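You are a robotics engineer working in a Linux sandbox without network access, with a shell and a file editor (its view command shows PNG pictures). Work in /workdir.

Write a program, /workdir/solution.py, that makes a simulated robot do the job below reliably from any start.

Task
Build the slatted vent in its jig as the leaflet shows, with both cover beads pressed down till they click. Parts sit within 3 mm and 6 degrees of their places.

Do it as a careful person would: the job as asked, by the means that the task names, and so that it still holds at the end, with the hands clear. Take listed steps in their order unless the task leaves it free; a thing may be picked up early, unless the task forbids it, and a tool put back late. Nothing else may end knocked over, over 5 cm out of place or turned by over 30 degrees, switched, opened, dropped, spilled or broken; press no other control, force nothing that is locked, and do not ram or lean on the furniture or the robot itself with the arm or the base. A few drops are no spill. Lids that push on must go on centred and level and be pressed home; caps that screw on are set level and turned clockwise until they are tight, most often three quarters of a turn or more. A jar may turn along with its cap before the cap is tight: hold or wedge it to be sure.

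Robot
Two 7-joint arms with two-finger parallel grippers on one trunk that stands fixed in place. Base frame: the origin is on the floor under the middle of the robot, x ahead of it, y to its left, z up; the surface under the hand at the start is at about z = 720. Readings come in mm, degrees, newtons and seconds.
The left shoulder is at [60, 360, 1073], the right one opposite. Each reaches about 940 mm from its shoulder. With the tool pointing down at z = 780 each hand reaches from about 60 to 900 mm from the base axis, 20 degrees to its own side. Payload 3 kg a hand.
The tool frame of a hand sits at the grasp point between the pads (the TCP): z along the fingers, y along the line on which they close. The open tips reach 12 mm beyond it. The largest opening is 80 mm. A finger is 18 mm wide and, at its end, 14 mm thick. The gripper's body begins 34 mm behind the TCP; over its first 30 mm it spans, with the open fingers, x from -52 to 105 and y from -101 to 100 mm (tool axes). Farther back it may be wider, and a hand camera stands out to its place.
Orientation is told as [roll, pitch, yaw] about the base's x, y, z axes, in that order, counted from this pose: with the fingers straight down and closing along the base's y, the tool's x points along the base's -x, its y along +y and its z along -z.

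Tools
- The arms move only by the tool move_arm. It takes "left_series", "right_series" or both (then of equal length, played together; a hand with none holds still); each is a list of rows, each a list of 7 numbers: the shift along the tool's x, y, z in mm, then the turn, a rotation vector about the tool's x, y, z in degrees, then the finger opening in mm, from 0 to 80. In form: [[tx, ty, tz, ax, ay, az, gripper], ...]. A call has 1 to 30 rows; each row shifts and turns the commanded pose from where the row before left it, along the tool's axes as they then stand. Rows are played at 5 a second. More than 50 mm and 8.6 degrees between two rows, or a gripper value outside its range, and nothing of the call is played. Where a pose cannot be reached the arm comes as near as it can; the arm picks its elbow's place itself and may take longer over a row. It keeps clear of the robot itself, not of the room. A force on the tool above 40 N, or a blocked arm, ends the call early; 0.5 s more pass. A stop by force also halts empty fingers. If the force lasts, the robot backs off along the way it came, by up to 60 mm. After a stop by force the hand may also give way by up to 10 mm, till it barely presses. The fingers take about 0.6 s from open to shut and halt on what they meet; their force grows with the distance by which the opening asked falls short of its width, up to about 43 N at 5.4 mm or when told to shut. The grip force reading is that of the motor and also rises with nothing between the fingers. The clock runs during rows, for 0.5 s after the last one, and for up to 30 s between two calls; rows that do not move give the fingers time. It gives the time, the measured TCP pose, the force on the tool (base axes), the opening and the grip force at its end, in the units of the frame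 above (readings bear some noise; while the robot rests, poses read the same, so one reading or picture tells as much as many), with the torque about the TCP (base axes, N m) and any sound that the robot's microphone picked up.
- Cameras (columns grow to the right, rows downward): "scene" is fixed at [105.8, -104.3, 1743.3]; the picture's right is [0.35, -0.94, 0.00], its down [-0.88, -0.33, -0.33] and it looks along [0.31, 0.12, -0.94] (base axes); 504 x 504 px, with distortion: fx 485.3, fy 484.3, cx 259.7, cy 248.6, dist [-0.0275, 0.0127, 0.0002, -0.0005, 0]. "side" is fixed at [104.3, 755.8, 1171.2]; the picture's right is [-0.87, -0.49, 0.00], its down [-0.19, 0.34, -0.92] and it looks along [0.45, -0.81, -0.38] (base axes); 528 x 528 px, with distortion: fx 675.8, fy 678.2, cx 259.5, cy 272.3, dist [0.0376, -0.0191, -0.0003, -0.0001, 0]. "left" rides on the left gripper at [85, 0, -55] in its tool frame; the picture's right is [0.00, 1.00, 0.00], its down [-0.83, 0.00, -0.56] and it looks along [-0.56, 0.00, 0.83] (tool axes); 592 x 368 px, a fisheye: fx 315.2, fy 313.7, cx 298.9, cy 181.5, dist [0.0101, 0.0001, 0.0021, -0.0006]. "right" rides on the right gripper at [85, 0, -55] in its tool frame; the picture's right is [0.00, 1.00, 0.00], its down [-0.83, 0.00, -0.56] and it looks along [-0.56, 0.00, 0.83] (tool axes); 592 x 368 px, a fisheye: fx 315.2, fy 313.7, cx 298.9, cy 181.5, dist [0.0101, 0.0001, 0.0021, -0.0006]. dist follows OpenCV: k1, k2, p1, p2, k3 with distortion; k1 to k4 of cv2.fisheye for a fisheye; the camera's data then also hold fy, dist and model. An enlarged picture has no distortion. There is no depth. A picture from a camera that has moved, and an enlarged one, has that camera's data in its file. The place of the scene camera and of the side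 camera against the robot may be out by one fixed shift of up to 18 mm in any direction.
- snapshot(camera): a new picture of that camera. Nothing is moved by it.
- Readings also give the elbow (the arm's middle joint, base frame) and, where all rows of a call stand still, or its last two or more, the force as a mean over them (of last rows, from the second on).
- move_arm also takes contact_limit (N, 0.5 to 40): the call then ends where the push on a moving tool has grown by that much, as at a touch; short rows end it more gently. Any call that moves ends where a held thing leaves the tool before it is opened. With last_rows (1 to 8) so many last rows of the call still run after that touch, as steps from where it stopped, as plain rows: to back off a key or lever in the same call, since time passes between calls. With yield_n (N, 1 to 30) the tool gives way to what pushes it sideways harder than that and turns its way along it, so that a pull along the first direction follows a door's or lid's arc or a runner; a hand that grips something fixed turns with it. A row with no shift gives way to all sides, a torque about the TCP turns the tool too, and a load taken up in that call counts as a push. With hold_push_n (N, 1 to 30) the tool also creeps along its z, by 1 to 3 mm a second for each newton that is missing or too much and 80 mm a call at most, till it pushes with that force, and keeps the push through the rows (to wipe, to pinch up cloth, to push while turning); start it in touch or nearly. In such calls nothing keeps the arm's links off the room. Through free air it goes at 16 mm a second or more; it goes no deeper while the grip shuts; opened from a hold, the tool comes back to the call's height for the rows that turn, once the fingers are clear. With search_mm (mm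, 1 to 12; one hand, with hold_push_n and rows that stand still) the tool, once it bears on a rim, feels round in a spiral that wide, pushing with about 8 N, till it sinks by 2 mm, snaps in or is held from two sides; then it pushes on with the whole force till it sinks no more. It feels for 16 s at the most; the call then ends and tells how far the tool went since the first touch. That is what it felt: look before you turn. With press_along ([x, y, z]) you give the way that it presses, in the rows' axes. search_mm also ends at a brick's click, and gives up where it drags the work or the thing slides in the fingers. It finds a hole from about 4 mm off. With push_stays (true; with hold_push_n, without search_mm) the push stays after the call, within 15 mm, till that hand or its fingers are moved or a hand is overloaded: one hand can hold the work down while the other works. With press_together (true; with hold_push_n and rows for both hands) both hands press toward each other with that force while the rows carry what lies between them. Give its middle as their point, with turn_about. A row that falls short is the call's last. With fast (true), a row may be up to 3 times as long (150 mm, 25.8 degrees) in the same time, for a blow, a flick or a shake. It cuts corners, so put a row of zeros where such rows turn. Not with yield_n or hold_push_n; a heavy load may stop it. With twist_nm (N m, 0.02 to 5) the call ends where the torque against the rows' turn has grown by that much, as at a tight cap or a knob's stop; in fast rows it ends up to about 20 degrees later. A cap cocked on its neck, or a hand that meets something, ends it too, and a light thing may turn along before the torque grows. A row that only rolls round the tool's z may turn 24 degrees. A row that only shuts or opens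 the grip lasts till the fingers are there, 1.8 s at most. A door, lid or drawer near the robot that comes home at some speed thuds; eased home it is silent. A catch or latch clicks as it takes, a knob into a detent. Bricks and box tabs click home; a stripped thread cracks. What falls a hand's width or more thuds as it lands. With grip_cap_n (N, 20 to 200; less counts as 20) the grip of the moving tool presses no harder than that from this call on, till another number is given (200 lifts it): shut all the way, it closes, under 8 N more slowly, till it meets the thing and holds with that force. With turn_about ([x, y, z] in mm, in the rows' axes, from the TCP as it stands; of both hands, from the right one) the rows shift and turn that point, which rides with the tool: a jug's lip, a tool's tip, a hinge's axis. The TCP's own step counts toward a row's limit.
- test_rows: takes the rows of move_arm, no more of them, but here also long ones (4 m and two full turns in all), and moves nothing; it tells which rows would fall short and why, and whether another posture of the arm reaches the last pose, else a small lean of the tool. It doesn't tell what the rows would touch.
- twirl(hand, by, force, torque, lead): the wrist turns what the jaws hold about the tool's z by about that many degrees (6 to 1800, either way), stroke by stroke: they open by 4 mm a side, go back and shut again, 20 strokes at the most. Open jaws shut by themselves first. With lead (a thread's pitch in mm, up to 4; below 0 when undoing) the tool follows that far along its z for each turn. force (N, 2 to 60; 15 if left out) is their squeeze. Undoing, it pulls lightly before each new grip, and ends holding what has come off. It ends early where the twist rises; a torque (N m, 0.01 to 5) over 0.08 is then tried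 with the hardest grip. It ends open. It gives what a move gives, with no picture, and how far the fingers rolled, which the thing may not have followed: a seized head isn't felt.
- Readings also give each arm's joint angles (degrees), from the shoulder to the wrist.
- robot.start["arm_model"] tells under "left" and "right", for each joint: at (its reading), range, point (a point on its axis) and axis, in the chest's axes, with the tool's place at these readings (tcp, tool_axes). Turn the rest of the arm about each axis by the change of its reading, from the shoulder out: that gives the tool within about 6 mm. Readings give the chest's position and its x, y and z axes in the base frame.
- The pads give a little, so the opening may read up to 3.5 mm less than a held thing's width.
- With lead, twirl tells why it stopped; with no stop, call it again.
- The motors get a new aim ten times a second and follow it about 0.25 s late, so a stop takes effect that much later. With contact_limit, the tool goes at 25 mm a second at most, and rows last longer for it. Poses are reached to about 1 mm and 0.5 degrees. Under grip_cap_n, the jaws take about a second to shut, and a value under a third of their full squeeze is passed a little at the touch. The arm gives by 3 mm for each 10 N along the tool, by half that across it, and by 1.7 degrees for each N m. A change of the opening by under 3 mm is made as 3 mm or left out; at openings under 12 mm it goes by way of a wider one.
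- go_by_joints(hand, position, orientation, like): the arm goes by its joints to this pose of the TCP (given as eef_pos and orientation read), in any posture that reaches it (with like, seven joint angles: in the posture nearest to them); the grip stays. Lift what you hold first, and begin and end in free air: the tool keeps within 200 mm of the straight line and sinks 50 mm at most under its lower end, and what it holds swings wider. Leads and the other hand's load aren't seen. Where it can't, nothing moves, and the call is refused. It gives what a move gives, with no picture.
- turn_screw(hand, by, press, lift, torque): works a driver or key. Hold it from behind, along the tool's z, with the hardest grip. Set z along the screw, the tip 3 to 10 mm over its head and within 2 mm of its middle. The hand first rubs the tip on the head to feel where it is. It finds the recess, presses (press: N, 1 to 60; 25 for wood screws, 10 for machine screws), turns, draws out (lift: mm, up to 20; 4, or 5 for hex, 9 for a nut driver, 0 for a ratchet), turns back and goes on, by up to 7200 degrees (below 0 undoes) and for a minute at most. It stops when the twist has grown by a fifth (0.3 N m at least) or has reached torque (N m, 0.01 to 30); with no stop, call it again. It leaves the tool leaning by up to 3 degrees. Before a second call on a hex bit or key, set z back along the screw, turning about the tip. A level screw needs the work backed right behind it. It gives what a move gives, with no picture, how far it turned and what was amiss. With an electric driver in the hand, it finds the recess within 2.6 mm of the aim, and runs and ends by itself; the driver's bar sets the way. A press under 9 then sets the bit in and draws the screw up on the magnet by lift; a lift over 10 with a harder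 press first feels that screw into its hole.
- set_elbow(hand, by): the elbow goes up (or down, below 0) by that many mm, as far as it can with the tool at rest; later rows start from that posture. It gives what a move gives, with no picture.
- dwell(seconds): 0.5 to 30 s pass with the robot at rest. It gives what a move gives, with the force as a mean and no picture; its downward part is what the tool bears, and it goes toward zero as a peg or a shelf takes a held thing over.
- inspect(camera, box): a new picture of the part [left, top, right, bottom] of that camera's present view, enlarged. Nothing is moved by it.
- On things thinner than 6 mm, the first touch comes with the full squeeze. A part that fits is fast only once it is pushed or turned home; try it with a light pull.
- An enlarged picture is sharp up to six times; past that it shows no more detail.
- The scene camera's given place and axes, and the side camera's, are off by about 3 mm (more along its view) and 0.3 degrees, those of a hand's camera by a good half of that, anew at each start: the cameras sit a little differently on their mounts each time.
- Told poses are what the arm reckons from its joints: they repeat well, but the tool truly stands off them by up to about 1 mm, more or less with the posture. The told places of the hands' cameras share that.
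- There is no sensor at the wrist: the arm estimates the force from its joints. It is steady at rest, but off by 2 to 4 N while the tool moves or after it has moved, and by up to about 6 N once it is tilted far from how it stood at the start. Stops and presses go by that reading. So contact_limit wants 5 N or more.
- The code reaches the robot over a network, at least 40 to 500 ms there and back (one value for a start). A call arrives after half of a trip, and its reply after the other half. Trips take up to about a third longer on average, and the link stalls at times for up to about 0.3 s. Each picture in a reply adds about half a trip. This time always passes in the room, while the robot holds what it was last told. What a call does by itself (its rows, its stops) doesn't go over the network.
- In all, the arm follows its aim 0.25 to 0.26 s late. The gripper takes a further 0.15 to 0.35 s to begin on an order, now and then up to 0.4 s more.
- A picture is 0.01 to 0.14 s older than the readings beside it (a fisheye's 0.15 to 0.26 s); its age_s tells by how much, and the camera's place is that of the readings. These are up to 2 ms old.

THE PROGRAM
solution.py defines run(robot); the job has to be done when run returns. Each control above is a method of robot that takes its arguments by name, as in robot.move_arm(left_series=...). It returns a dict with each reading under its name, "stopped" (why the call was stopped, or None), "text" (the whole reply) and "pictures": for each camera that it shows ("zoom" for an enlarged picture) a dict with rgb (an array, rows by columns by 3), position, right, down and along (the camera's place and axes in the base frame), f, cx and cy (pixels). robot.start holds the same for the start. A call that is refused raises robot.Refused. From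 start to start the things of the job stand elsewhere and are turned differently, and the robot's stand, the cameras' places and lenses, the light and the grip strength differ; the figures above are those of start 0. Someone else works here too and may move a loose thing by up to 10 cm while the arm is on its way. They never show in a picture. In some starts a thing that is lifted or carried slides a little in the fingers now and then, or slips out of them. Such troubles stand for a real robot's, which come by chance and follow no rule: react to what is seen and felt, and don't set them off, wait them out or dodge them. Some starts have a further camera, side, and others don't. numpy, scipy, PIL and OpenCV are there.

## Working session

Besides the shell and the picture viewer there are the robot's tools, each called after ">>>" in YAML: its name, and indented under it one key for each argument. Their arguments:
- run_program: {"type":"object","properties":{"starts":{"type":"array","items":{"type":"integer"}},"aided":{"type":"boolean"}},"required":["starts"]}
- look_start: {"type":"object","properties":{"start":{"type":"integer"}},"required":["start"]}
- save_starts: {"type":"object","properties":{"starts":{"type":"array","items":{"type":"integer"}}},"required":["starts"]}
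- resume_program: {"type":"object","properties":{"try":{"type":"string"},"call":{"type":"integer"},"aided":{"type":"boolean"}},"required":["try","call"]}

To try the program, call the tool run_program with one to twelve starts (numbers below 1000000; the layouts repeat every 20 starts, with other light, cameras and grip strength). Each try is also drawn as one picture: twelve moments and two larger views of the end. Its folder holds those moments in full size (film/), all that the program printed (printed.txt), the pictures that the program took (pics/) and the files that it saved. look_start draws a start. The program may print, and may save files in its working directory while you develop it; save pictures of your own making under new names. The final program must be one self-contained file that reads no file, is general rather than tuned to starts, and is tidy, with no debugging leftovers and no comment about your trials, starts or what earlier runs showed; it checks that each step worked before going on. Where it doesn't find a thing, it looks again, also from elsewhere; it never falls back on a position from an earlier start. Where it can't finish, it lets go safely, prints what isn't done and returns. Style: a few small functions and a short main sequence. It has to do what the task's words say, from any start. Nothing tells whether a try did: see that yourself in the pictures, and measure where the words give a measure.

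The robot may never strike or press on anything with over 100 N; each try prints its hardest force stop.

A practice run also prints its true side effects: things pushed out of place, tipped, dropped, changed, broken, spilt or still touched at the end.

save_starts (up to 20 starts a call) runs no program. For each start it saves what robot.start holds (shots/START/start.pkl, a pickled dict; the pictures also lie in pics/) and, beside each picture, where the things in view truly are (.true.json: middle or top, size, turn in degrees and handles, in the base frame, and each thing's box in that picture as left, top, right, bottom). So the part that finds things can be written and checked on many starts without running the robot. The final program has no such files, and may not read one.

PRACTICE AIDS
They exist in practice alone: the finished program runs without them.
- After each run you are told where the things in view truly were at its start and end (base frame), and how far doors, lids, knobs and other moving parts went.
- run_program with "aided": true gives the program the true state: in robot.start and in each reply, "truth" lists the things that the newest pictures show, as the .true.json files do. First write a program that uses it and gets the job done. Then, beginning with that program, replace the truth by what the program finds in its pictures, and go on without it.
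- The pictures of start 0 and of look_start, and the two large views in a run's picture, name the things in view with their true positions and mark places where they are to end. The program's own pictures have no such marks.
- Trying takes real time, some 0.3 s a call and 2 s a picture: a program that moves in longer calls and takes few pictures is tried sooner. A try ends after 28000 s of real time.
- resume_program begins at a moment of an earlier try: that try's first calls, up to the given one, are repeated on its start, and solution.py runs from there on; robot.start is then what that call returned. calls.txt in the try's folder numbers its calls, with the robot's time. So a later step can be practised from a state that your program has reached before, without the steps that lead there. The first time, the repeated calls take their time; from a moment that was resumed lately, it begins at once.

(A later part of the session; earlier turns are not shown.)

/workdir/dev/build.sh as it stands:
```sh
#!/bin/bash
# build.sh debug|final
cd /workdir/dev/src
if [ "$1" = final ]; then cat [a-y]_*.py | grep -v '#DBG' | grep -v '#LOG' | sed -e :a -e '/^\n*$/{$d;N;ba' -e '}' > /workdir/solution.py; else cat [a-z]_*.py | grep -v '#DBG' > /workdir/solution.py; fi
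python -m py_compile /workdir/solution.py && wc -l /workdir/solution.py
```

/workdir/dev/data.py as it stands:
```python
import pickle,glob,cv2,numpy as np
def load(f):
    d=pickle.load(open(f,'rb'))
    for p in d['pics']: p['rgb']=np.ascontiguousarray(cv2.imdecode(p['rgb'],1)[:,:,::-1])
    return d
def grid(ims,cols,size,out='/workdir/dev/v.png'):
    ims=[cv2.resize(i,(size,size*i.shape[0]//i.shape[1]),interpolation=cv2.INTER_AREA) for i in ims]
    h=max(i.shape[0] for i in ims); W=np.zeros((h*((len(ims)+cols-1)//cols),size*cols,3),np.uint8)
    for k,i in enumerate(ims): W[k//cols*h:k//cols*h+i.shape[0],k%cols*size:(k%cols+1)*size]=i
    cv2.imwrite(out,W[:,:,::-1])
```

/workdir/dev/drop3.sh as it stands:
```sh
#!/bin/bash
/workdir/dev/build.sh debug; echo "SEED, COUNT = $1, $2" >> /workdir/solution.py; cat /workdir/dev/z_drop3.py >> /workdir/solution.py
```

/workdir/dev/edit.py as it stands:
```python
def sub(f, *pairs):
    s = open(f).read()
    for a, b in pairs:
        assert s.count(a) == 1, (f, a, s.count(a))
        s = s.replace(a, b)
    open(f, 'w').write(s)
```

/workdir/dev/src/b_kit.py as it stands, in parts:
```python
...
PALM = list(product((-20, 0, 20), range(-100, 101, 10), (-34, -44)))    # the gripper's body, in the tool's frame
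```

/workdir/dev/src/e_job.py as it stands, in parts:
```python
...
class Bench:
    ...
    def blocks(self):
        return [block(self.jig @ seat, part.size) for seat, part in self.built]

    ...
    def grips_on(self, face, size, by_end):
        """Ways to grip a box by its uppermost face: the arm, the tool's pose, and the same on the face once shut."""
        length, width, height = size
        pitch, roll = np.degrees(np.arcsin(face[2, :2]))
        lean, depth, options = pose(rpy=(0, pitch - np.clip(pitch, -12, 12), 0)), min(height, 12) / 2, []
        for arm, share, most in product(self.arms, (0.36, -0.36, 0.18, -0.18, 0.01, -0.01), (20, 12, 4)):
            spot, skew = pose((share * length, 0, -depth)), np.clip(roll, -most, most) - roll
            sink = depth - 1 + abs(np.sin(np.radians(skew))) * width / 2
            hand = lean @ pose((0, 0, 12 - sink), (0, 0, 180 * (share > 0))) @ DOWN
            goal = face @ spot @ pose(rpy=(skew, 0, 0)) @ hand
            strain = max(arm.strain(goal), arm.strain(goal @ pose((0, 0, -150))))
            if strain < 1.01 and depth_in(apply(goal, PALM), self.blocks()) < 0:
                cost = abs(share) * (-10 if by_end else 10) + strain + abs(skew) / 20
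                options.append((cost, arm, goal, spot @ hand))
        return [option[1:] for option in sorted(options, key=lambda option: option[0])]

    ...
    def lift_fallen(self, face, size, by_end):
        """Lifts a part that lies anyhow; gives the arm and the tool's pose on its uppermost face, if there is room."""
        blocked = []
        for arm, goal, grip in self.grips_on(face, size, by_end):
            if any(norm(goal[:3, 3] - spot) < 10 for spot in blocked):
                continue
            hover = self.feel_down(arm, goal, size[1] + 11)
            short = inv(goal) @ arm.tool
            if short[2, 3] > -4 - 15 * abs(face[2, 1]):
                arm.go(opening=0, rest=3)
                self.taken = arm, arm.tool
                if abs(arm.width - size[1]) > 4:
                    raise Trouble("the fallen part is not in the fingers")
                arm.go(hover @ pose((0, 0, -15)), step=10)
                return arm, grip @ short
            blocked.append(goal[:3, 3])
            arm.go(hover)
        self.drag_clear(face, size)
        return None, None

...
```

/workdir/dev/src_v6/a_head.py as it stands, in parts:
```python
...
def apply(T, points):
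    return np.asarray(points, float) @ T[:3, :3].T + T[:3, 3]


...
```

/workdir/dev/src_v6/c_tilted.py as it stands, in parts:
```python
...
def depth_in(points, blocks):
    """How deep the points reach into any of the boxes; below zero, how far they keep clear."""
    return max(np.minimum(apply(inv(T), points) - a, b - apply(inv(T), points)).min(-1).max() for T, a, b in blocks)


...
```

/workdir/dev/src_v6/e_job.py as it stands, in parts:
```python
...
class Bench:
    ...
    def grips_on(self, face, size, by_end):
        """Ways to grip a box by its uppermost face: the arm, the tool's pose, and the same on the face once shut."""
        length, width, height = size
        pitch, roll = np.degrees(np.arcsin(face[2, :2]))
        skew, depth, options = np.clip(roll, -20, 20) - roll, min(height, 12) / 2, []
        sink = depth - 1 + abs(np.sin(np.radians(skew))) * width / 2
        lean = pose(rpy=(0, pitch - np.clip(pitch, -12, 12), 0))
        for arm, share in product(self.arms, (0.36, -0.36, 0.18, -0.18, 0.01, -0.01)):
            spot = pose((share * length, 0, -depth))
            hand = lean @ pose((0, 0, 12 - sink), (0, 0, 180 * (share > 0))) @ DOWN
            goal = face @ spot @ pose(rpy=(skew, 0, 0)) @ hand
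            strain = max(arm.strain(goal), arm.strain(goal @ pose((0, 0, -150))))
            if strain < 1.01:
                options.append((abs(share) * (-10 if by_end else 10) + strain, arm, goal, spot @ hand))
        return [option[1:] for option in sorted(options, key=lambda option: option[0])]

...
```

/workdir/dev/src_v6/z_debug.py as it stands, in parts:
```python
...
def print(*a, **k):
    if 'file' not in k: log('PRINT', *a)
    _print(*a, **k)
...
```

>>> resume_program:
  try: "031_start246"
  call: 518
  aided: true

```text
start 246: the program ran to its end; ended at 952 s after 88 calls; force stops 0; side effects: none; picture: runs/035_start246/film.png
truly, at the start (base frame, mm): far vent stile middle [560.0, -10.0, 759.0], turned -90.0 degrees; dovetailed rail middle [336.0, -197.0, 755.0], turned -111.0 degrees; dovetailed rail middle [543.0, -200.0, 755.0], turned -90.0 degrees; vent slat middle [345.0, 225.0, 754.0], turned 0.0 degrees; vent slat middle [387.0, 225.0, 754.0], turned 0.0 degrees; vent slat middle [429.0, 225.0, 754.0], turned 0.0 degrees; vent slat middle [471.0, 225.0, 754.0], turned 0.0 degrees; vent slat middle [513.0, 225.0, 754.0], turned 0.0 degrees; vent slat middle [555.0, 225.0, 754.0], turned 0.0 degrees; walnut cover bead middle [440.0, -268.0, 753.0], turned 0.0 degrees; walnut cover bead middle [440.0, -315.0, 753.0], turned 0.0 degrees; vent leaflet middle [783.0, 79.0, 853.0], turned -94.0 degrees; vent kit board middle [460.0, -10.0, 734.0], turned -90.0 degrees; near vent stile middle [325.0, -10.0, 759.0], turned -90.0 degrees
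truly, at the end (base frame, mm): far vent stile middle [475.0, -10.0, 759.0], turned -90.0 degrees; dovetailed rail middle [400.0, -118.0, 755.0], turned -90.0 degrees; dovetailed rail middle [401.0, 98.0, 755.0], turned -90.0 degrees; vent slat middle [399.0, -25.0, 756.0], turned -90.0 degrees; vent slat middle [400.0, 65.0, 756.0], turned 90.0 degrees; vent slat middle [399.0, -85.0, 756.0], turned 90.0 degrees; vent slat middle [400.0, 35.0, 756.0], turned 90.0 degrees; vent slat middle [400.0, -55.0, 756.0], turned 90.0 degrees; vent slat middle [490.0, 138.0, 747.0], turned 83.0 degrees; walnut cover bead middle [440.0, -268.0, 753.0], turned 0.0 degrees; walnut cover bead middle [440.0, -315.0, 753.0], turned 0.0 degrees; near vent stile middle [325.0, -9.0, 759.0], turned -90.0 degrees; vent kit board middle [460.0, -10.0, 734.0], turned -90.0 degrees; vent leaflet middle [783.0, 79.0, 853.0], turned -94.0 degrees
calls 88 pics 11 sim 952 real 117
```

```bash
cd /workdir/runs; cut -c1-190 035_start246/log.txt | head -60; cat ../dev/zz.py; cd ../dev; python zz.py 035_start246 3 5 3 500
```

```text
827.9 LOOK v001 call 9 calibrate l w 80.1 [ 390.2   49.9 1073.3   -0.2    0.3    0.4] [  9 -19  32 136  12  61  34]
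827.9    best calibrate 0.92 [ 390.11   48.14 1071.83 -179.79   -0.31 -179.58] 
827.9 LOOK v002 call 10 survey l w 80.1 [ 390.2   49.9 1073.3   -0.2    0.3    0.4] [  9 -19  32 136  12  61  34]
832.6 LOOK v003 call 14 survey l w 80.1 [417.3  70.  974.1  -0.    1.2   0.4] [  6  -8  32 142   7  46  34]
837.0 LOOK v004 call 18 survey l w 80.1 [438.2 116.7 973.7  -0.9   1.  -50. ] [ 15  -8  18 143   4  46 -21]
842.2 LOOK v005 call 22 survey l w 80.1 [437.8  24.  974.    1.    0.4  50. ] [-56 -67  83 127  67  83  47]
842.2    FOUND 0.70
842.2    STRAY slat views 5 spot [472.  70. 973.] -> [487. 124. 756. -60.  -0. 172.] | slat est-true [-0.6  0.6 -1.3] tilt 60 TRUTH [([490.0, 138.0, 748.0], 82.0, 60)]
858.8    call 27 stop: stopped in row 11 (left hand): the force on the tool changed by as muc heard: None [439.9, 154.8, 772.9] [-1.0, 0.3, 1.8]
858.8    guarded feel_down left [ -0.09  -0.29 -20.58  -0.1   -0.14   0.17] True
870.2    call 33 stop: stopped in row 11 (left hand): the force on the tool changed by as muc heard: None [542.2, 141.7, 773.0] [1.9, -0.7, 1.3]
870.2    guarded feel_down left [  0.26  -0.66 -21.58   0.4    0.14  -0.14] True
880.5    call 39 stop: stopped in row 4 (left hand): the force on the tool changed by as much heard: None [466.7, 159.7, 795.9] [0.5, 1.4, 1.3]
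880.5    guarded feel_down left [ -0.1   -0.14 -45.25  -0.1   -0.27  -0.2 ] True
892.6    call 45 stop: stopped in row 11 (left hand): the force on the tool changed by as muc heard: None [516.4, 144.2, 773.2] [1.1, -0.8, 1.3]
892.6    guarded feel_down left [  0.1    0.4  -21.27  -0.1    0.3    0.02] True
903.8    call 51 stop: stopped in row 11 (left hand): the force on the tool changed by as muc heard: None [490.0, 147.4, 773.6] [-0.3, 0.6, 1.7]
903.8    guarded feel_down left [ -0.68  -0.96 -21.35   0.3    0.22   0.26] True
912.4    call 57 stop: stopped in row 13 (left hand): the force on the tool changed by as muc heard: None [494.3, 181.2, 764.3] [1.8, 1.2, 0.7]
912.4    guarded feel_down left [ -0.29  -0.26 -24.26   0.1   -0.3    0.02] True
919.4    call 62 stop: stopped in row 7 (left hand): the force on the tool changed by as much heard: None [485.0, 116.1, 785.2] [-1.3, -1.0, 0.6]
919.4    guarded feel_down left [ -0.02  -0.21 -21.41  -0.     0.11  -0.02] True
923.8 LOOK v006 call 66 survey l w 80.1 [ 397.2  224.9 1029.1    0.1    5.3    0.3] [ 20 -27   1 151   2  61  20]
923.8    SIGHT slat [ 70. 239.  -1.   0.   0.  90.] q 0.82 1 | slat est-true [-1.5  1.3  0.5] tilt 0
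923.8    SIGHT slat [ 57. 245.  -1.  -0.  -0.  89.] q 0.65 1 | slat est-true [-15.2   6.7   0.5] tilt 0
923.8    SIGHT slat [ 78. 249. -18.  -0.   0.  90.] q 0.62 1 | slat est-true [  6.5  11.  -16.5] tilt 0
923.8    SIGHT slat [-33. 432. -18.  -0.  -0.   0.] q 0.62 1 | t-shirt est-true [-102.7 -139.3  -11.5] tilt 0
923.8    SIGHT slat [108. 416.  -1.   0.   0.  -0.] q 0.61 1 | t-shirt est-true [  37.5 -154.9    5.5] tilt 0
930.0 LOOK v007 call 70 look_closely l w 15.6 [471.  228.6 843.8  -0.   -0.1 -89.6] [ 37   8 -18 150   7  22 -77]
930.0    best look_closely 0.79 [ 0.97  0.38 -0.56  0.    0.01 -0.08] | slat est-true [-1.1  0.4 -0.1] tilt 0
934.7    guarded pick left [-0.05 -0.18  1.09  0.5   0.4  -0.21] False
936.2 LOOK v008 call 77 pick l w 5.2 [470.7 228.1 773.2  -0.1   0.4 -89.9] [ 34  21 -12 148  19  13 -86]
936.2    best pick 0.93 [-0.07 -0.16  0.48 -0.   -0.   -0.05] | slat est-true [-0.3 -0.6 -0.6] tilt 0
941.7 LOOK v009 call 80 insert l w 5.2 [399.9  -2.9 816.4  29.8   3.7   1.6] [ 81  33 -31 118   2  60  51]
941.7    best sight_grip 0.87 [ 0.01 -0.03  0.03  0.    0.01 -0.12] | slat est-true [0.4 0.4 0.1] tilt 30
941.7    best sight_grip 1.00 [ 0.02 -0.03  0.02  0.    0.01 -0.12] | slat est-true [0.4 0.4 0.1] tilt 30
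941.7    fit sight_jig 0.82 shift [ 0.03  0.87  0.38  0.07 -0.01  0.05] 
945.1    guarded insert left [ 0.33  0.41 -0.51 -0.12 -0.24 -0.46] False
946.1    guarded insert left [-0.19  0.07 -0.32 -0.32  0.31 -0.02] False
946.1 LOOK v010 call 84 insert l w 5.2 [400.5   9.5 796.5  30.3   0.6   0.4] [ 82  34 -31 121  -1  54  53]
946.1    best sight_grip 0.86 [ 0.03 -0.02 -0.11 -0.    0.   -0.07] | slat est-true [0.1 0.  0.2] tilt 30
946.1    best sight_grip 0.98 [ 0.   -0.01  0.06  0.    0.   -0.06] | slat est-true [ 0.1 -0.   0.3] tilt 30
946.1    ENDS slat [-0.23 -1.01] [0.19 0.07] [0.12 0.02]
952.0 LOOK v011 call 88 is_seated l w 60.1 [400.4  23.7 825.    0.   -0.1   0.1] [ 70  18 -23 141  16  24  33]
952.0    fit sight_jig 0.77 shift [-0.5   1.02  0.54  0.04 -0.07 -0.09] 
952.0    fit is_seated 0.75 shift [ 0.    0.   -0.32 -0.   -0.05 -0.01] | slat est-true [-0.4  1.2  0.9] tilt 40
952.0    SEATED slat finish 0.75 [ 0.    0.   -0.32 -0.   -0.05 -0.01]
import sys,glob,cv2,numpy as np
from data import grid
d=sys.argv[1]; calls=[l.split() for l in open(d+'/calls.txt') if 'inspect' in l]
zs=sorted(glob.glob(d+'/pics/*_zoom.png')); a,b=map(int,sys.argv[2:4]); ims=[]
for c,z in zip(calls,zs):
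    if a<=int(c[0])<=b:
        im=cv2.imread(z)[:,:,::-1].copy(); cv2.putText(im,f'{c[0]} {c[1]}s',(10,40),0,1.3,(255,255,0),3); ims.append(im)
grid(ims,int(sys.argv[4]) if len(sys.argv)>4 else 3,int(sys.argv[5]) if len(sys.argv)>5 else 480)Traceback (most recent call last):
  File "/workdir/dev/zz.py", line 3, in <module>
    d=sys.argv[1]; calls=[l.split() for l in open(d+'/calls.txt') if 'inspect' in l]
                                             ~~~~^^^^^^^^^^^^^^^^
FileNotFoundError: [Errno 2] No such file or directory: '035_start246/calls.txt'
```

View /workdir/dev/v.png

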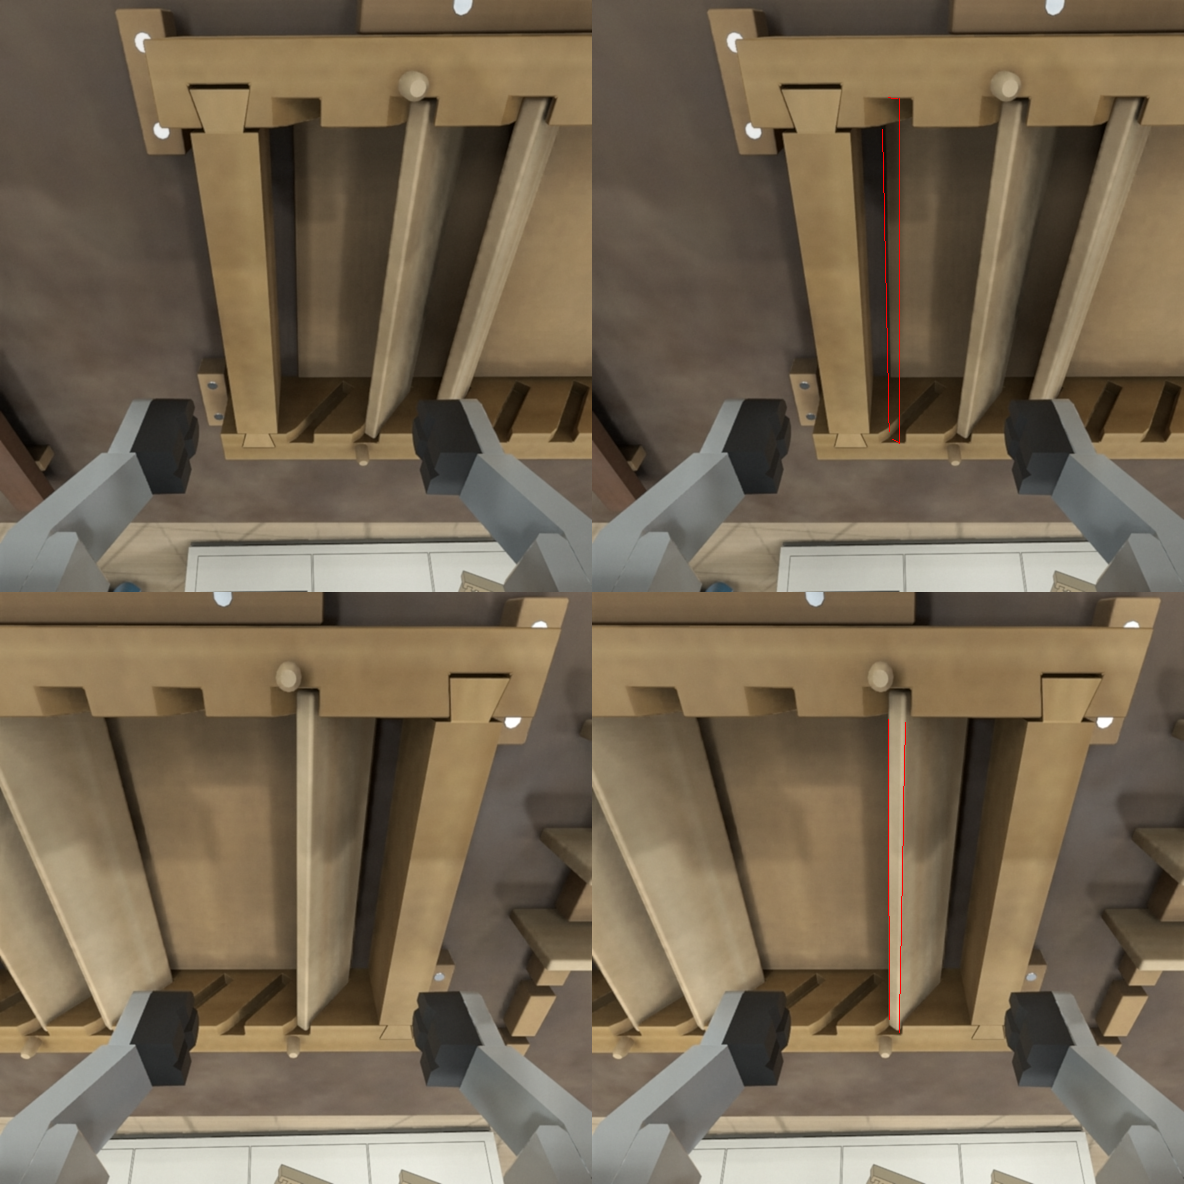

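```bash
cd /workdir/dev; ls ../runs/035_start246/film | head -20; python - <<'EOF'
import glob, cv2, numpy as np
z = sorted(glob.glob('/workdir/runs/035_start246/pics/*_zoom.png'))
ims = [cv2.resize(cv2.imread(f), (450, 450)) for f in z[2:4]]
f = sorted(glob.glob('/workdir/runs/035_start246/film/*'))
print(f)
ims.append(cv2.resize(cv2.imread(f[4]), (450, 450)))
cv2.imwrite('v.png', np.hstack(ims))
EOF
```

```text
00_0s.png
01_37s.png
02_72s.png
03_116s.png
04_162s.png
05_225s.png
06_316s.png
07_447s.png
08_615s.png
09_719s.png
10_842s.png
11_952s.png
['/workdir/runs/035_start246/film/00_0s.png', '/workdir/runs/035_start246/film/01_37s.png', '/workdir/runs/035_start246/film/02_72s.png', '/workdir/runs/035_start246/film/03_116s.png', '/workdir/runs/035_start246/film/04_162s.png', '/workdir/runs/035_start246/film/05_225s.png', '/workdir/runs/035_start246/film/06_316s.png', '/workdir/runs/035_start246/film/07_447s.png', '/workdir/runs/035_start246/film/08_615s.png', '/workdir/runs/035_start246/film/09_719s.png', '/workdir/runs/035_start246/film/10_842s.png', '/workdir/runs/035_start246/film/11_952s.png']
```

View /workdir/dev/v.png

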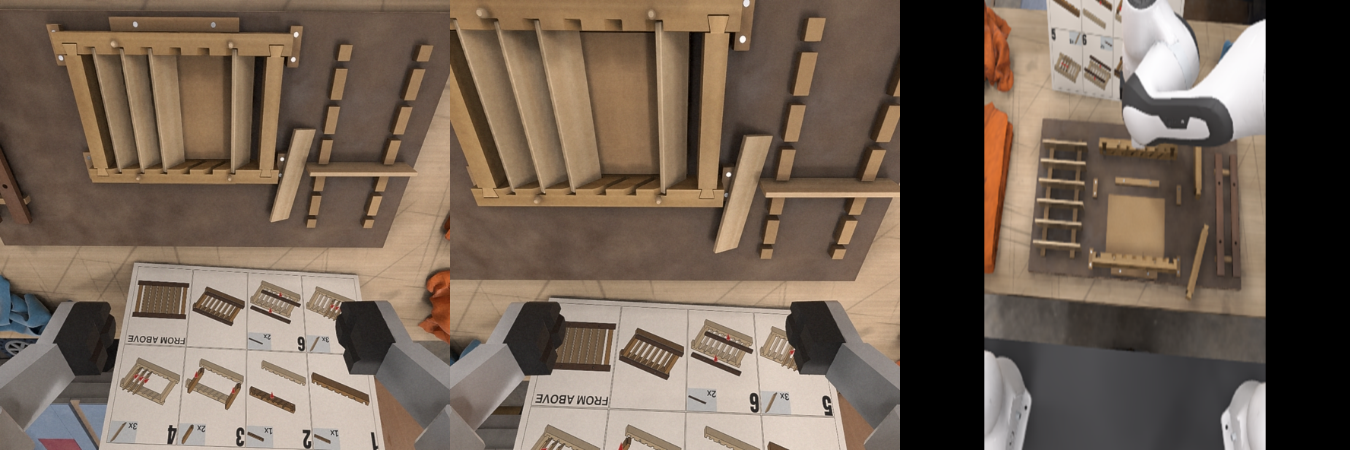

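```bash
cd /workdir/dev/src; cp ../src_v6/b_kit.py .; PYTHONPATH=.. python - <<'EOF'
from edit import sub
sub('e_job.py',
 ("(20, 12, 4)):", "(20, 4)):"),
 ("            if strain < 1.01 and depth_in(apply(goal, PALM), self.blocks()) < 0:\n", "            if strain < 1.01:\n"),
 ("""            if any(norm(goal[:3, 3] - spot) < 10 for spot in blocked):
""", """            wrist = apply(goal, (0, 0, -70))
            if any(norm(wrist - spot) < 10 for spot in blocked):
"""),
 ("            blocked.append(goal[:3, 3])\n", "            blocked.append(wrist)\n"))
EOF
cd ..; diff src_v6/e_job.py src/e_job.py; ./resume.sh 7 9
```

```text
261,265c261,264
<         skew, depth, options = np.clip(roll, -20, 20) - roll, min(height, 12) / 2, []
<         sink = depth - 1 + abs(np.sin(np.radians(skew))) * width / 2
<         lean = pose(rpy=(0, pitch - np.clip(pitch, -12, 12), 0))
<         for arm, share in product(self.arms, (0.36, -0.36, 0.18, -0.18, 0.01, -0.01)):
<             spot = pose((share * length, 0, -depth))
---
>         lean, depth, options = pose(rpy=(0, pitch - np.clip(pitch, -12, 12), 0)), min(height, 12) / 2, []
>         for arm, share, most in product(self.arms, (0.36, -0.36, 0.18, -0.18, 0.01, -0.01), (20, 4)):
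>             spot, skew = pose((share * length, 0, -depth)), np.clip(roll, -most, most) - roll
>             sink = depth - 1 + abs(np.sin(np.radians(skew))) * width / 2
270c269,270
<                 options.append((abs(share) * (-10 if by_end else 10) + strain, arm, goal, spot @ hand))
---
>                 cost = abs(share) * (-10 if by_end else 10) + strain + abs(skew) / 20
>                 options.append((cost, arm, goal, spot @ hand))
297c297,298
<             if any(norm(goal[:3, 3] - spot) < 10 for spot in blocked):
---
>             wrist = apply(goal, (0, 0, -70))
>             if any(norm(wrist - spot) < 10 for spot in blocked):
308c309
<             blocked.append(goal[:3, 3])
---
>             blocked.append(wrist)
1003 /workdir/solution.py
```

>>> resume_program:
  try: "031_start246"
  call: 518
  aided: true

```text
start 246: the program ran to its end; ended at 988 s after 114 calls; force stops 0; side effects: none; picture: runs/036_start246/film.png
truly, at the start (base frame, mm): far vent stile middle [560.0, -10.0, 759.0], turned -90.0 degrees; dovetailed rail middle [336.0, -197.0, 755.0], turned -111.0 degrees; dovetailed rail middle [543.0, -200.0, 755.0], turned -90.0 degrees; vent slat middle [345.0, 225.0, 754.0], turned 0.0 degrees; vent slat middle [387.0, 225.0, 754.0], turned 0.0 degrees; vent slat middle [429.0, 225.0, 754.0], turned 0.0 degrees; vent slat middle [471.0, 225.0, 754.0], turned 0.0 degrees; vent slat middle [513.0, 225.0, 754.0], turned 0.0 degrees; vent slat middle [555.0, 225.0, 754.0], turned 0.0 degrees; walnut cover bead middle [440.0, -268.0, 753.0], turned 0.0 degrees; walnut cover bead middle [440.0, -315.0, 753.0], turned 0.0 degrees; vent leaflet middle [783.0, 79.0, 853.0], turned -94.0 degrees; vent kit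 board middle [460.0, -10.0, 734.0], turned -90.0 degrees; near vent stile middle [325.0, -10.0, 759.0], turned -90.0 degrees
truly, at the end (base frame, mm): far vent stile middle [476.0, -10.0, 759.0], turned -90.0 degrees; dovetailed rail middle [400.0, -118.0, 755.0], turned -90.0 degrees; dovetailed rail middle [401.0, 98.0, 755.0], turned -90.0 degrees; vent slat middle [400.0, -25.0, 756.0], turned -90.0 degrees; vent slat middle [400.0, 65.0, 756.0], turned 90.0 degrees; vent slat middle [399.0, -85.0, 756.0], turned 90.0 degrees; vent slat middle [400.0, 35.0, 756.0], turned 90.0 degrees; vent slat middle [400.0, -55.0, 756.0], turned 90.0 degrees; vent slat middle [399.0, 5.0, 756.0], turned 90.0 degrees; walnut cover bead middle [440.0, -268.0, 753.0], turned 0.0 degrees; walnut cover bead middle [440.0, -315.0, 753.0], turned 0.0 degrees; near vent stile middle [325.0, -9.0, 759.0], turned -90.0 degrees; vent kit board middle [460.0, -10.0, 734.0], turned -90.0 degrees; vent leaflet middle [783.0, 79.0, 853.0], turned -94.0 degrees
the fallen part is not in the fingers
calls 114 pics 20 sim 988 real 146
```

```bash
cd /workdir/dev; ./drop3.sh 11 3
```

```text
1003 /workdir/solution.py
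```

>>> run_program:
  starts: [501,502,503,505,507,509,513,515,518,519]
  aided: true

```text
start 501: the program ran to its end; ended at 1030 s after 578 calls; force stops 0; side effects: none; picture: runs/037_start501/film.png
truly, at the start (base frame, mm): far vent stile middle [610.0, -10.0, 759.0], turned -90.0 degrees; dovetailed rail middle [453.0, -233.0, 755.0], turned -91.0 degrees; dovetailed rail middle [490.0, -411.0, 738.0], turned 89.0 degrees; vent slat middle [395.0, 225.0, 754.0], turned 0.0 degrees; vent slat middle [437.0, 225.0, 754.0], turned 0.0 degrees; vent slat middle [479.0, 225.0, 754.0], turned 0.0 degrees; vent slat middle [521.0, 225.0, 754.0], turned 0.0 degrees; vent slat middle [563.0, 225.0, 754.0], turned 0.0 degrees; vent slat middle [605.0, 225.0, 754.0], turned 0.0 degrees; walnut cover bead middle [490.0, -268.0, 753.0], turned 0.0 degrees; walnut cover bead middle [490.0, -315.0, 753.0], turned 0.0 degrees; vent leaflet middle [827.0, 57.0, 853.0], turned -92.0 degrees; vent kit board middle [510.0, -10.0, 734.0], turned -90.0 degrees; near vent stile middle [375.0, -10.0, 759.0], turned -90.0 degrees
truly, at the end (base frame, mm): far vent stile middle [525.0, -10.0, 759.0], turned -90.0 degrees; dovetailed rail middle [451.0, -118.0, 755.0], turned -90.0 degrees; dovetailed rail middle [450.0, 98.0, 755.0], turned 90.0 degrees; vent slat middle [451.0, 5.0, 756.0], turned 90.0 degrees; vent slat middle [451.0, -85.0, 756.0], turned 90.0 degrees; vent slat middle [451.0, 35.0, 756.0], turned 90.0 degrees; vent slat middle [451.0, -25.0, 756.0], turned -90.0 degrees; vent slat middle [451.0, 65.0, 756.0], turned 90.0 degrees; vent slat middle [451.0, -55.0, 756.0], turned 90.0 degrees; walnut cover bead middle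 [375.0, -10.0, 778.0], turned 90.0 degrees; walnut cover bead middle [525.0, -10.0, 778.0], turned 90.0 degrees; folded orange t-shirt middle [520.0, 561.0, 749.0], turned -89.0 degrees; folded orange t-shirt middle [526.0, 553.0, 729.0], turned -91.0 degrees
DROP 3 carry 6
DROP 5 carry 1
DROP 8 carry 7
DROP 10 carry 12
The vent is built.
calls 578 pics 102 sim 1030 real 872

start 502: the program ran to its end; ended at 1362 s after 900 calls; force stops 0; side effects: none; picture: runs/037_start502/film.png
truly, at the start (base frame, mm): far vent stile middle [665.0, 157.0, 759.0], turned 91.0 degrees; dovetailed rail middle [427.0, -100.0, 755.0], turned -90.0 degrees; dovetailed rail middle [593.0, -100.0, 755.0], turned -90.0 degrees; vent slat middle [395.0, 325.0, 754.0], turned 0.0 degrees; vent slat middle [437.0, 325.0, 754.0], turned 0.0 degrees; vent slat middle [479.0, 325.0, 754.0], turned 0.0 degrees; vent slat middle [521.0, 325.0, 754.0], turned 0.0 degrees; vent slat middle [563.0, 325.0, 754.0], turned 0.0 degrees; vent slat middle [605.0, 325.0, 754.0], turned 0.0 degrees; walnut cover bead middle [490.0, -168.0, 753.0], turned 0.0 degrees; walnut cover bead middle [490.0, -215.0, 753.0], turned 0.0 degrees; vent kit board middle [510.0, 90.0, 734.0], turned -90.0 degrees; near vent stile middle [375.0, 90.0, 759.0], turned -90.0 degrees; folded orange t-shirt middle [520.0, 661.0, 749.0], turned -89.0 degrees; folded orange t-shirt middle [526.0, 653.0, 729.0], turned -91.0 degrees; vent leaflet middle [819.0, 135.0, 853.0], turned -93.0 degrees
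truly, at the end (base frame, mm): far vent stile middle [526.0, 90.0, 759.0], turned -90.0 degrees; dovetailed rail middle [450.0, -18.0, 755.0], turned -90.0 degrees; dovetailed rail middle [451.0, 198.0, 755.0], turned -90.0 degrees; vent slat middle [450.0, 165.0, 756.0], turned -90.0 degrees; vent slat middle [450.0, 135.0, 756.0], turned 90.0 degrees; vent slat middle [450.0, 15.0, 756.0], turned -90.0 degrees; vent slat middle [451.0, 45.0, 756.0], turned 90.0 degrees; vent slat middle [449.0, 75.0, 756.0], turned 90.0 degrees; vent slat middle [464.0, 83.0, 766.0], turned 90.0 degrees; walnut cover bead middle [490.0, -168.0, 753.0], turned 0.0 degrees; walnut cover bead middle [490.0, -215.0, 753.0], turned 0.0 degrees; folded orange t-shirt middle [520.0, 661.0, 749.0], turned -89.0 degrees; folded orange t-shirt middle [526.0, 653.0, 729.0], turned -91.0 degrees
truly, parts that move: first castor wheel turns from 0 (shut) to 360 (open) degrees: 0 at the start, 0 to 0 on the way, 0 at the end
DROP 4 carry 10
the fallen part is not in the fingers
the fallen part is not in the fingers
DROP 5 carry 12
DROP 6 carry 10
the fallen part is not in the fingers
no slat is to be seen
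no slat is to be seen
a slat could not be fitted. Not fitted: slat, cover bead, cover bead
calls 900 pics 186 sim 1362 real 1109

start 503: the program ran to its end; ended at 948 s after 625 calls; force stops 0; side effects: none; picture: runs/037_start503/film.png
truly, at the start (base frame, mm): far vent stile middle [710.0, -10.0, 759.0], turned -90.0 degrees; dovetailed rail middle [527.0, -200.0, 755.0], turned -90.0 degrees; dovetailed rail middle [693.0, -200.0, 755.0], turned -90.0 degrees; vent slat middle [495.0, 225.0, 754.0], turned 0.0 degrees; vent slat middle [537.0, 225.0, 754.0], turned 0.0 degrees; vent slat middle [579.0, 225.0, 754.0], turned 0.0 degrees; vent slat middle [621.0, 225.0, 754.0], turned 0.0 degrees; vent slat middle [663.0, 225.0, 754.0], turned 0.0 degrees; vent slat middle [705.0, 225.0, 754.0], turned 0.0 degrees; walnut cover bead middle [590.0, -268.0, 753.0], turned 0.0 degrees; walnut cover bead middle [590.0, -315.0, 753.0], turned 0.0 degrees; vent kit board middle [610.0, -10.0, 734.0], turned -90.0 degrees; folded orange t-shirt middle [620.0, 561.0, 749.0], turned -89.0 degrees; near vent stile middle [475.0, -10.0, 759.0], turned -90.0 degrees; folded orange t-shirt middle [626.0, 553.0, 729.0], turned -91.0 degrees; vent leaflet middle [911.0, -22.0, 853.0], turned -95.0 degrees
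truly, at the end (base frame, mm): far vent stile middle [626.0, -10.0, 759.0], turned -90.0 degrees; dovetailed rail middle [551.0, -118.0, 755.0], turned -90.0 degrees; dovetailed rail middle [551.0, 98.0, 755.0], turned -90.0 degrees; vent slat middle [551.0, 35.0, 756.0], turned 90.0 degrees; vent slat middle [550.0, 5.0, 756.0], turned 90.0 degrees; vent slat middle [549.0, 65.0, 756.0], turned -90.0 degrees; vent slat middle [550.0, -85.0, 756.0], turned 90.0 degrees; vent slat middle [550.0, -25.0, 756.0], turned 90.0 degrees; vent slat middle [550.0, -55.0, 756.0], turned 90.0 degrees; walnut cover bead middle [475.0, -10.0, 778.0], turned 90.0 degrees; walnut cover bead middle [626.0, -10.0, 778.0], turned 90.0 degrees; folded orange t-shirt middle [620.0, 561.0, 749.0], turned -89.0 degrees; folded orange t-shirt middle [626.0, 553.0, 729.0], turned -91.0 degrees
DROP 6 carry 6
the slat still lies on its side
DROP 7 carry 2
DROP 8 carry 7
DROP 10 carry 1
The vent is built.
calls 625 pics 106 sim 948 real 829

start 505: the program ran to its end; ended at 1299 s after 730 calls; force stops 1, the hardest at 40 N; side effects: none; picture: runs/037_start505/film.png
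truly, at the start (base frame, mm): far vent stile middle [710.0, -10.0, 759.0], turned -90.0 degrees; dovetailed rail middle [497.0, -217.0, 755.0], turned 95.0 degrees; dovetailed rail middle [693.0, -200.0, 755.0], turned -90.0 degrees; vent slat middle [495.0, 225.0, 754.0], turned 0.0 degrees; vent slat middle [537.0, 225.0, 754.0], turned 0.0 degrees; vent slat middle [579.0, 225.0, 754.0], turned 0.0 degrees; vent slat middle [621.0, 225.0, 754.0], turned 0.0 degrees; vent slat middle [663.0, 225.0, 754.0], turned 0.0 degrees; vent slat middle [705.0, 225.0, 754.0], turned 0.0 degrees; walnut cover bead middle [590.0, -268.0, 753.0], turned 0.0 degrees; walnut cover bead middle [590.0, -315.0, 753.0], turned 0.0 degrees; near vent stile middle [475.0, -10.0, 759.0], turned -90.0 degrees; vent kit board middle [610.0, -10.0, 734.0], turned -90.0 degrees
truly, at the end (base frame, mm): far vent stile middle [626.0, -11.0, 759.0], turned -90.0 degrees; dovetailed rail middle [551.0, -119.0, 755.0], turned 90.0 degrees; dovetailed rail middle [550.0, 97.0, 755.0], turned -90.0 degrees; vent slat middle [549.0, 34.0, 756.0], turned 90.0 degrees; vent slat middle [550.0, 4.0, 756.0], turned -90.0 degrees; vent slat middle [550.0, -86.0, 756.0], turned 90.0 degrees; vent slat middle [550.0, 64.0, 756.0], turned 90.0 degrees; vent slat middle [550.0, -26.0, 756.0], turned 90.0 degrees; vent slat middle [551.0, -56.0, 756.0], turned 90.0 degrees; walnut cover bead middle [475.0, -12.0, 778.0], turned 90.0 degrees; walnut cover bead middle [626.0, -11.0, 778.0], turned 90.0 degrees; folded orange t-shirt middle [620.0, 561.0, 749.0], turned -89.0 degrees; folded orange t-shirt middle [626.0, 553.0, 729.0], turned -91.0 degrees
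DROP 4 carry 12
the fallen part is not in the fingers
the fallen part is not in the fingers
the fallen part is not in the fingers
right arm stopped: stopped in row 1 (right hand): the force on the tool passed its limit at 40 N (the readings are from after the stop); the commanded pose is now the measured one
DROP 5 carry 11
DROP 8 carry 11
DROP 10 carry 11
The vent is built.
calls 730 pics 118 sim 1298 real 1082

start 507: the program ran to its end; ended at 831 s after 517 calls; force stops 0; side effects: none; picture: runs/037_start507/film.png
truly, at the start (base frame, mm): far vent stile middle [660.0, 40.0, 759.0], turned -90.0 degrees; dovetailed rail middle [477.0, -150.0, 755.0], turned -90.0 degrees; dovetailed rail middle [643.0, -150.0, 755.0], turned -90.0 degrees; vent slat middle [445.0, 275.0, 754.0], turned 0.0 degrees; vent slat middle [487.0, 275.0, 754.0], turned 0.0 degrees; vent slat middle [529.0, 275.0, 754.0], turned 0.0 degrees; vent slat middle [571.0, 275.0, 754.0], turned 0.0 degrees; vent slat middle [613.0, 275.0, 754.0], turned 0.0 degrees; vent slat middle [655.0, 275.0, 754.0], turned 0.0 degrees; walnut cover bead middle [540.0, -218.0, 753.0], turned 0.0 degrees; walnut cover bead middle [540.0, -265.0, 753.0], turned 0.0 degrees; near vent stile middle [425.0, 40.0, 759.0], turned -90.0 degrees; vent kit board middle [560.0, 40.0, 734.0], turned -90.0 degrees
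truly, at the end (base frame, mm): far vent stile middle [576.0, 40.0, 759.0], turned -90.0 degrees; dovetailed rail middle [501.0, 148.0, 755.0], turned 90.0 degrees; dovetailed rail middle [501.0, -68.0, 755.0], turned -90.0 degrees; vent slat middle [500.0, 85.0, 756.0], turned 90.0 degrees; vent slat middle [500.0, 55.0, 756.0], turned -90.0 degrees; vent slat middle [500.0, 115.0, 756.0], turned 90.0 degrees; vent slat middle [501.0, -35.0, 756.0], turned 90.0 degrees; vent slat middle [500.0, -5.0, 756.0], turned 90.0 degrees; vent slat middle [500.0, 25.0, 756.0], turned 90.0 degrees; walnut cover bead middle [425.0, 40.0, 778.0], turned 90.0 degrees; walnut cover bead middle [576.0, 40.0, 778.0], turned 90.0 degrees; folded orange t-shirt middle [570.0, 611.0, 749.0], turned -89.0 degrees; folded orange t-shirt middle [576.0, 603.0, 729.0], turned -91.0 degrees
DROP 5 carry 12
DROP 7 carry 14
DROP 8 carry 7
DROP 9 carry 12
The vent is built.
calls 517 pics 97 sim 831 real 743

start 509: the program ran to its end; ended at 875 s after 571 calls; force stops 0; side effects: none; picture: runs/037_start509/film.png
truly, at the start (base frame, mm): far vent stile middle [660.0, 90.0, 759.0], turned -90.0 degrees; dovetailed rail middle [550.0, -305.0, 738.0], turned -38.0 degrees; dovetailed rail middle [587.0, -119.0, 755.0], turned -91.0 degrees; vent slat middle [445.0, 325.0, 754.0], turned 0.0 degrees; vent slat middle [487.0, 325.0, 754.0], turned 0.0 degrees; vent slat middle [529.0, 325.0, 754.0], turned 0.0 degrees; vent slat middle [571.0, 325.0, 754.0], turned 0.0 degrees; vent slat middle [613.0, 325.0, 754.0], turned 0.0 degrees; vent slat middle [655.0, 325.0, 754.0], turned 0.0 degrees; walnut cover bead middle [540.0, -168.0, 753.0], turned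 0.0 degrees; walnut cover bead middle [540.0, -215.0, 753.0], turned 0.0 degrees; near vent stile middle [425.0, 90.0, 759.0], turned -90.0 degrees; vent kit board middle [560.0, 90.0, 734.0], turned -90.0 degrees; folded orange t-shirt middle [570.0, 661.0, 749.0], turned -89.0 degrees; folded orange t-shirt middle [576.0, 653.0, 729.0], turned -91.0 degrees
truly, at the end (base frame, mm): far vent stile middle [576.0, 91.0, 759.0], turned -90.0 degrees; dovetailed rail middle [500.0, 199.0, 755.0], turned -90.0 degrees; dovetailed rail middle [500.0, -17.0, 755.0], turned -90.0 degrees; vent slat middle [500.0, 105.0, 756.0], turned -90.0 degrees; vent slat middle [501.0, 15.0, 756.0], turned 90.0 degrees; vent slat middle [501.0, 75.0, 756.0], turned 90.0 degrees; vent slat middle [501.0, 165.0, 756.0], turned 90.0 degrees; vent slat middle [499.0, 135.0, 756.0], turned 90.0 degrees; vent slat middle [501.0, 45.0, 756.0], turned 90.0 degrees; walnut cover bead middle [425.0, 90.0, 778.0], turned 90.0 degrees; walnut cover bead middle [576.0, 91.0, 778.0], turned 90.0 degrees; folded orange t-shirt middle [570.0, 661.0, 749.0], turned -89.0 degrees; folded orange t-shirt middle [576.0, 653.0, 729.0], turned -91.0 degrees
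DROP 3 carry 4
DROP 5 carry 4
DROP 8 carry 13
DROP 10 carry 7
The vent is built.
calls 571 pics 102 sim 875 real 782

start 513: the program ran to its end; ended at 937 s after 589 calls; force stops 0; side effects: none; picture: runs/037_start513/film.png
truly, at the start (base frame, mm): far vent stile middle [710.0, -10.0, 759.0], turned -90.0 degrees; dovetailed rail middle [527.0, -200.0, 755.0], turned -90.0 degrees; dovetailed rail middle [693.0, -200.0, 755.0], turned -90.0 degrees; vent slat middle [495.0, 225.0, 754.0], turned 0.0 degrees; vent slat middle [537.0, 225.0, 754.0], turned 0.0 degrees; vent slat middle [579.0, 225.0, 754.0], turned 0.0 degrees; vent slat middle [621.0, 225.0, 754.0], turned 0.0 degrees; vent slat middle [663.0, 225.0, 754.0], turned 0.0 degrees; vent slat middle [705.0, 225.0, 754.0], turned 0.0 degrees; walnut cover bead middle [590.0, -268.0, 753.0], turned 0.0 degrees; walnut cover bead middle [590.0, -315.0, 753.0], turned 0.0 degrees; near vent stile middle [475.0, -10.0, 759.0], turned -90.0 degrees; vent kit board middle [610.0, -10.0, 734.0], turned -90.0 degrees
truly, at the end (base frame, mm): far vent stile middle [626.0, -11.0, 759.0], turned -90.0 degrees; dovetailed rail middle [551.0, -118.0, 755.0], turned -90.0 degrees; dovetailed rail middle [551.0, 98.0, 755.0], turned -90.0 degrees; vent slat middle [550.0, 35.0, 756.0], turned 90.0 degrees; vent slat middle [551.0, 5.0, 756.0], turned -90.0 degrees; vent slat middle [551.0, 65.0, 756.0], turned -90.0 degrees; vent slat middle [551.0, -85.0, 756.0], turned 90.0 degrees; vent slat middle [551.0, -55.0, 756.0], turned 90.0 degrees; vent slat middle [551.0, -25.0, 756.0], turned 90.0 degrees; walnut cover bead middle [475.0, -10.0, 778.0], turned 90.0 degrees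; walnut cover bead middle [626.0, -11.0, 778.0], turned 90.0 degrees; folded orange t-shirt middle [620.0, 561.0, 749.0], turned -89.0 degrees; folded orange t-shirt middle [626.0, 553.0, 729.0], turned -91.0 degrees
DROP 4 carry 5
left arm stopped: stopped in row 1 (left hand): the held thing left the tool; the commanded pose is now the measured one
DROP 6 carry 5
DROP 8 carry 15
DROP 9 carry 9
The vent is built.
calls 589 pics 106 sim 937 real 823

start 515: the program ran to its end; ended at 754 s after 537 calls; force stops 0; side effects: vent bead1 is still touched; picture: runs/037_start515/film.png
truly, at the start (base frame, mm): far vent stile middle [760.0, 40.0, 759.0], turned -90.0 degrees; dovetailed rail middle [648.0, -304.0, 738.0], turned 90.0 degrees; dovetailed rail middle [743.0, -150.0, 755.0], turned -90.0 degrees; vent slat middle [545.0, 275.0, 754.0], turned 0.0 degrees; vent slat middle [587.0, 275.0, 754.0], turned 0.0 degrees; vent slat middle [629.0, 275.0, 754.0], turned 0.0 degrees; vent slat middle [671.0, 275.0, 754.0], turned 0.0 degrees; vent slat middle [713.0, 275.0, 754.0], turned 0.0 degrees; vent slat middle [755.0, 275.0, 754.0], turned 0.0 degrees; walnut cover bead middle [640.0, -218.0, 753.0], turned 0.0 degrees; walnut cover bead middle [640.0, -265.0, 753.0], turned 0.0 degrees; near vent stile middle [525.0, 40.0, 759.0], turned -90.0 degrees; vent kit board middle [660.0, 40.0, 734.0], turned -90.0 degrees
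truly, at the end (base frame, mm): far vent stile middle [676.0, 40.0, 759.0], turned -90.0 degrees; dovetailed rail middle [600.0, 148.0, 755.0], turned 90.0 degrees; dovetailed rail middle [601.0, -68.0, 755.0], turned -90.0 degrees; vent slat middle [600.0, 25.0, 756.0], turned 90.0 degrees; vent slat middle [601.0, -5.0, 756.0], turned 90.0 degrees; vent slat middle [600.0, -35.0, 756.0], turned 90.0 degrees; vent slat middle [600.0, 115.0, 756.0], turned 90.0 degrees; vent slat middle [600.0, 55.0, 756.0], turned 90.0 degrees; vent slat middle [600.0, 85.0, 756.0], turned -90.0 degrees; walnut cover bead middle [640.0, -218.0, 753.0], turned 0.0 degrees; walnut cover bead middle [433.0, -570.0, 1000.0], turned 0.0 degrees; folded orange t-shirt middle [670.0, 611.0, 749.0], turned -89.0 degrees; folded orange t-shirt middle [676.0, 603.0, 729.0], turned -91.0 degrees
DROP 5 carry 13
DROP 6 carry 15
DROP 7 carry 6
the fallen part is not in the fingers
DROP 9 carry 9
right arm falls 3 mm short
right arm falls 4 mm short
right arm falls 3 mm short
right arm falls 3 mm short
nothing is felt to put the part down on
right arm falls 3 mm short
right arm falls 4 mm short
a cover bead could not be fitted. Not fitted: cover bead, cover bead
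calls 537 pics 88 sim 754 real 680

start 518: the program ran to its end; ended at 1000 s after 579 calls; force stops 0; side effects: none; picture: runs/037_start518/film.png
truly, at the start (base frame, mm): far vent stile middle [610.0, 140.0, 759.0], turned -90.0 degrees; dovetailed rail middle [427.0, -50.0, 755.0], turned -90.0 degrees; dovetailed rail middle [593.0, -50.0, 755.0], turned -90.0 degrees; vent slat middle [395.0, 375.0, 754.0], turned 0.0 degrees; vent slat middle [437.0, 375.0, 754.0], turned 0.0 degrees; vent slat middle [479.0, 375.0, 754.0], turned 0.0 degrees; vent slat middle [521.0, 375.0, 754.0], turned 0.0 degrees; vent slat middle [563.0, 375.0, 754.0], turned 0.0 degrees; vent slat middle [605.0, 375.0, 754.0], turned 0.0 degrees; walnut cover bead middle [490.0, -118.0, 753.0], turned 0.0 degrees; walnut cover bead middle [490.0, -165.0, 753.0], turned 0.0 degrees; vent kit board middle [510.0, 140.0, 734.0], turned -90.0 degrees; near vent stile middle [375.0, 140.0, 759.0], turned -90.0 degrees; folded orange t-shirt middle [520.0, 711.0, 749.0], turned -89.0 degrees; vent leaflet middle [832.0, 163.0, 853.0], turned -88.0 degrees; folded orange t-shirt middle [526.0, 703.0, 729.0], turned -91.0 degrees
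truly, at the end (base frame, mm): far vent stile middle [524.0, 140.0, 759.0], turned -90.0 degrees; dovetailed rail middle [450.0, 32.0, 755.0], turned -90.0 degrees; dovetailed rail middle [449.0, 248.0, 755.0], turned -90.0 degrees; vent slat middle [450.0, 214.0, 756.0], turned 90.0 degrees; vent slat middle [450.0, 184.0, 756.0], turned 90.0 degrees; vent slat middle [450.0, 154.0, 756.0], turned 90.0 degrees; vent slat middle [450.0, 64.0, 756.0], turned 90.0 degrees; vent slat middle [450.0, 94.0, 756.0], turned 90.0 degrees; vent slat middle [450.0, 124.0, 756.0], turned 90.0 degrees; walnut cover bead middle [374.0, 139.0, 778.0], turned 90.0 degrees; walnut cover bead middle [524.0, 140.0, 778.0], turned 90.0 degrees; folded orange t-shirt middle [520.0, 711.0, 749.0], turned -89.0 degrees; folded orange t-shirt middle [526.0, 703.0, 729.0], turned -91.0 degrees
DROP 5 carry 4
DROP 6 carry 10
DROP 8 carry 11
DROP 10 carry 12
The vent is built.
calls 579 pics 102 sim 1000 real 876

start 519: the program ran to its end; ended at 815 s after 521 calls; force stops 0; side effects: vent bead1 is still touched; picture: runs/037_start519/film.png
truly, at the start (base frame, mm): far vent stile middle [710.0, 140.0, 759.0], turned -90.0 degrees; dovetailed rail middle [518.0, -55.0, 755.0], turned -108.0 degrees; dovetailed rail middle [693.0, -50.0, 755.0], turned -90.0 degrees; vent slat middle [495.0, 375.0, 754.0], turned 0.0 degrees; vent slat middle [537.0, 375.0, 754.0], turned 0.0 degrees; vent slat middle [579.0, 375.0, 754.0], turned 0.0 degrees; vent slat middle [621.0, 375.0, 754.0], turned 0.0 degrees; vent slat middle [663.0, 375.0, 754.0], turned 0.0 degrees; vent slat middle [705.0, 375.0, 754.0], turned 0.0 degrees; walnut cover bead middle [590.0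, -118.0, 753.0], turned 0.0 degrees; walnut cover bead middle [590.0, -165.0, 753.0], turned 0.0 degrees; near vent stile middle [475.0, 140.0, 759.0], turned -90.0 degrees; vent kit board middle [610.0, 140.0, 734.0], turned -90.0 degrees; folded orange t-shirt middle [620.0, 711.0, 749.0], turned -89.0 degrees; folded orange t-shirt middle [626.0, 703.0, 729.0], turned -91.0 degrees
truly, at the end (base frame, mm): far vent stile middle [625.0, 140.0, 759.0], turned -90.0 degrees; dovetailed rail middle [550.0, 31.0, 755.0], turned -90.0 degrees; dovetailed rail middle [549.0, 247.0, 755.0], turned -90.0 degrees; vent slat middle [549.0, 124.0, 756.0], turned 90.0 degrees; vent slat middle [548.0, 94.0, 756.0], turned 90.0 degrees; vent slat middle [549.0, 214.0, 756.0], turned 90.0 degrees; vent slat middle [548.0, 154.0, 756.0], turned 90.0 degrees; vent slat middle [549.0, 184.0, 756.0], turned 90.0 degrees; vent slat middle [550.0, 64.0, 756.0], turned -90.0 degrees; walnut cover bead middle [590.0, -118.0, 753.0], turned 0.0 degrees; walnut cover bead middle [434.0, -569.0, 1000.0], turned 0.0 degrees; folded orange t-shirt middle [620.0, 711.0, 749.0], turned -89.0 degrees; folded orange t-shirt middle [626.0, 703.0, 729.0], turned -91.0 degrees
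DROP 5 carry 6
DROP 6 carry 11
DROP 7 carry 3
DROP 9 carry 5
right arm falls 12 mm short
right arm falls 10 mm short
right arm falls 10 mm short
right arm falls 10 mm short
right arm falls 11 mm short
right arm falls 10 mm short
right arm falls 11 mm short
a cover bead could not be fitted. Not fitted: cover bead, cover bead
calls 521 pics 89 sim 815 real 716
```

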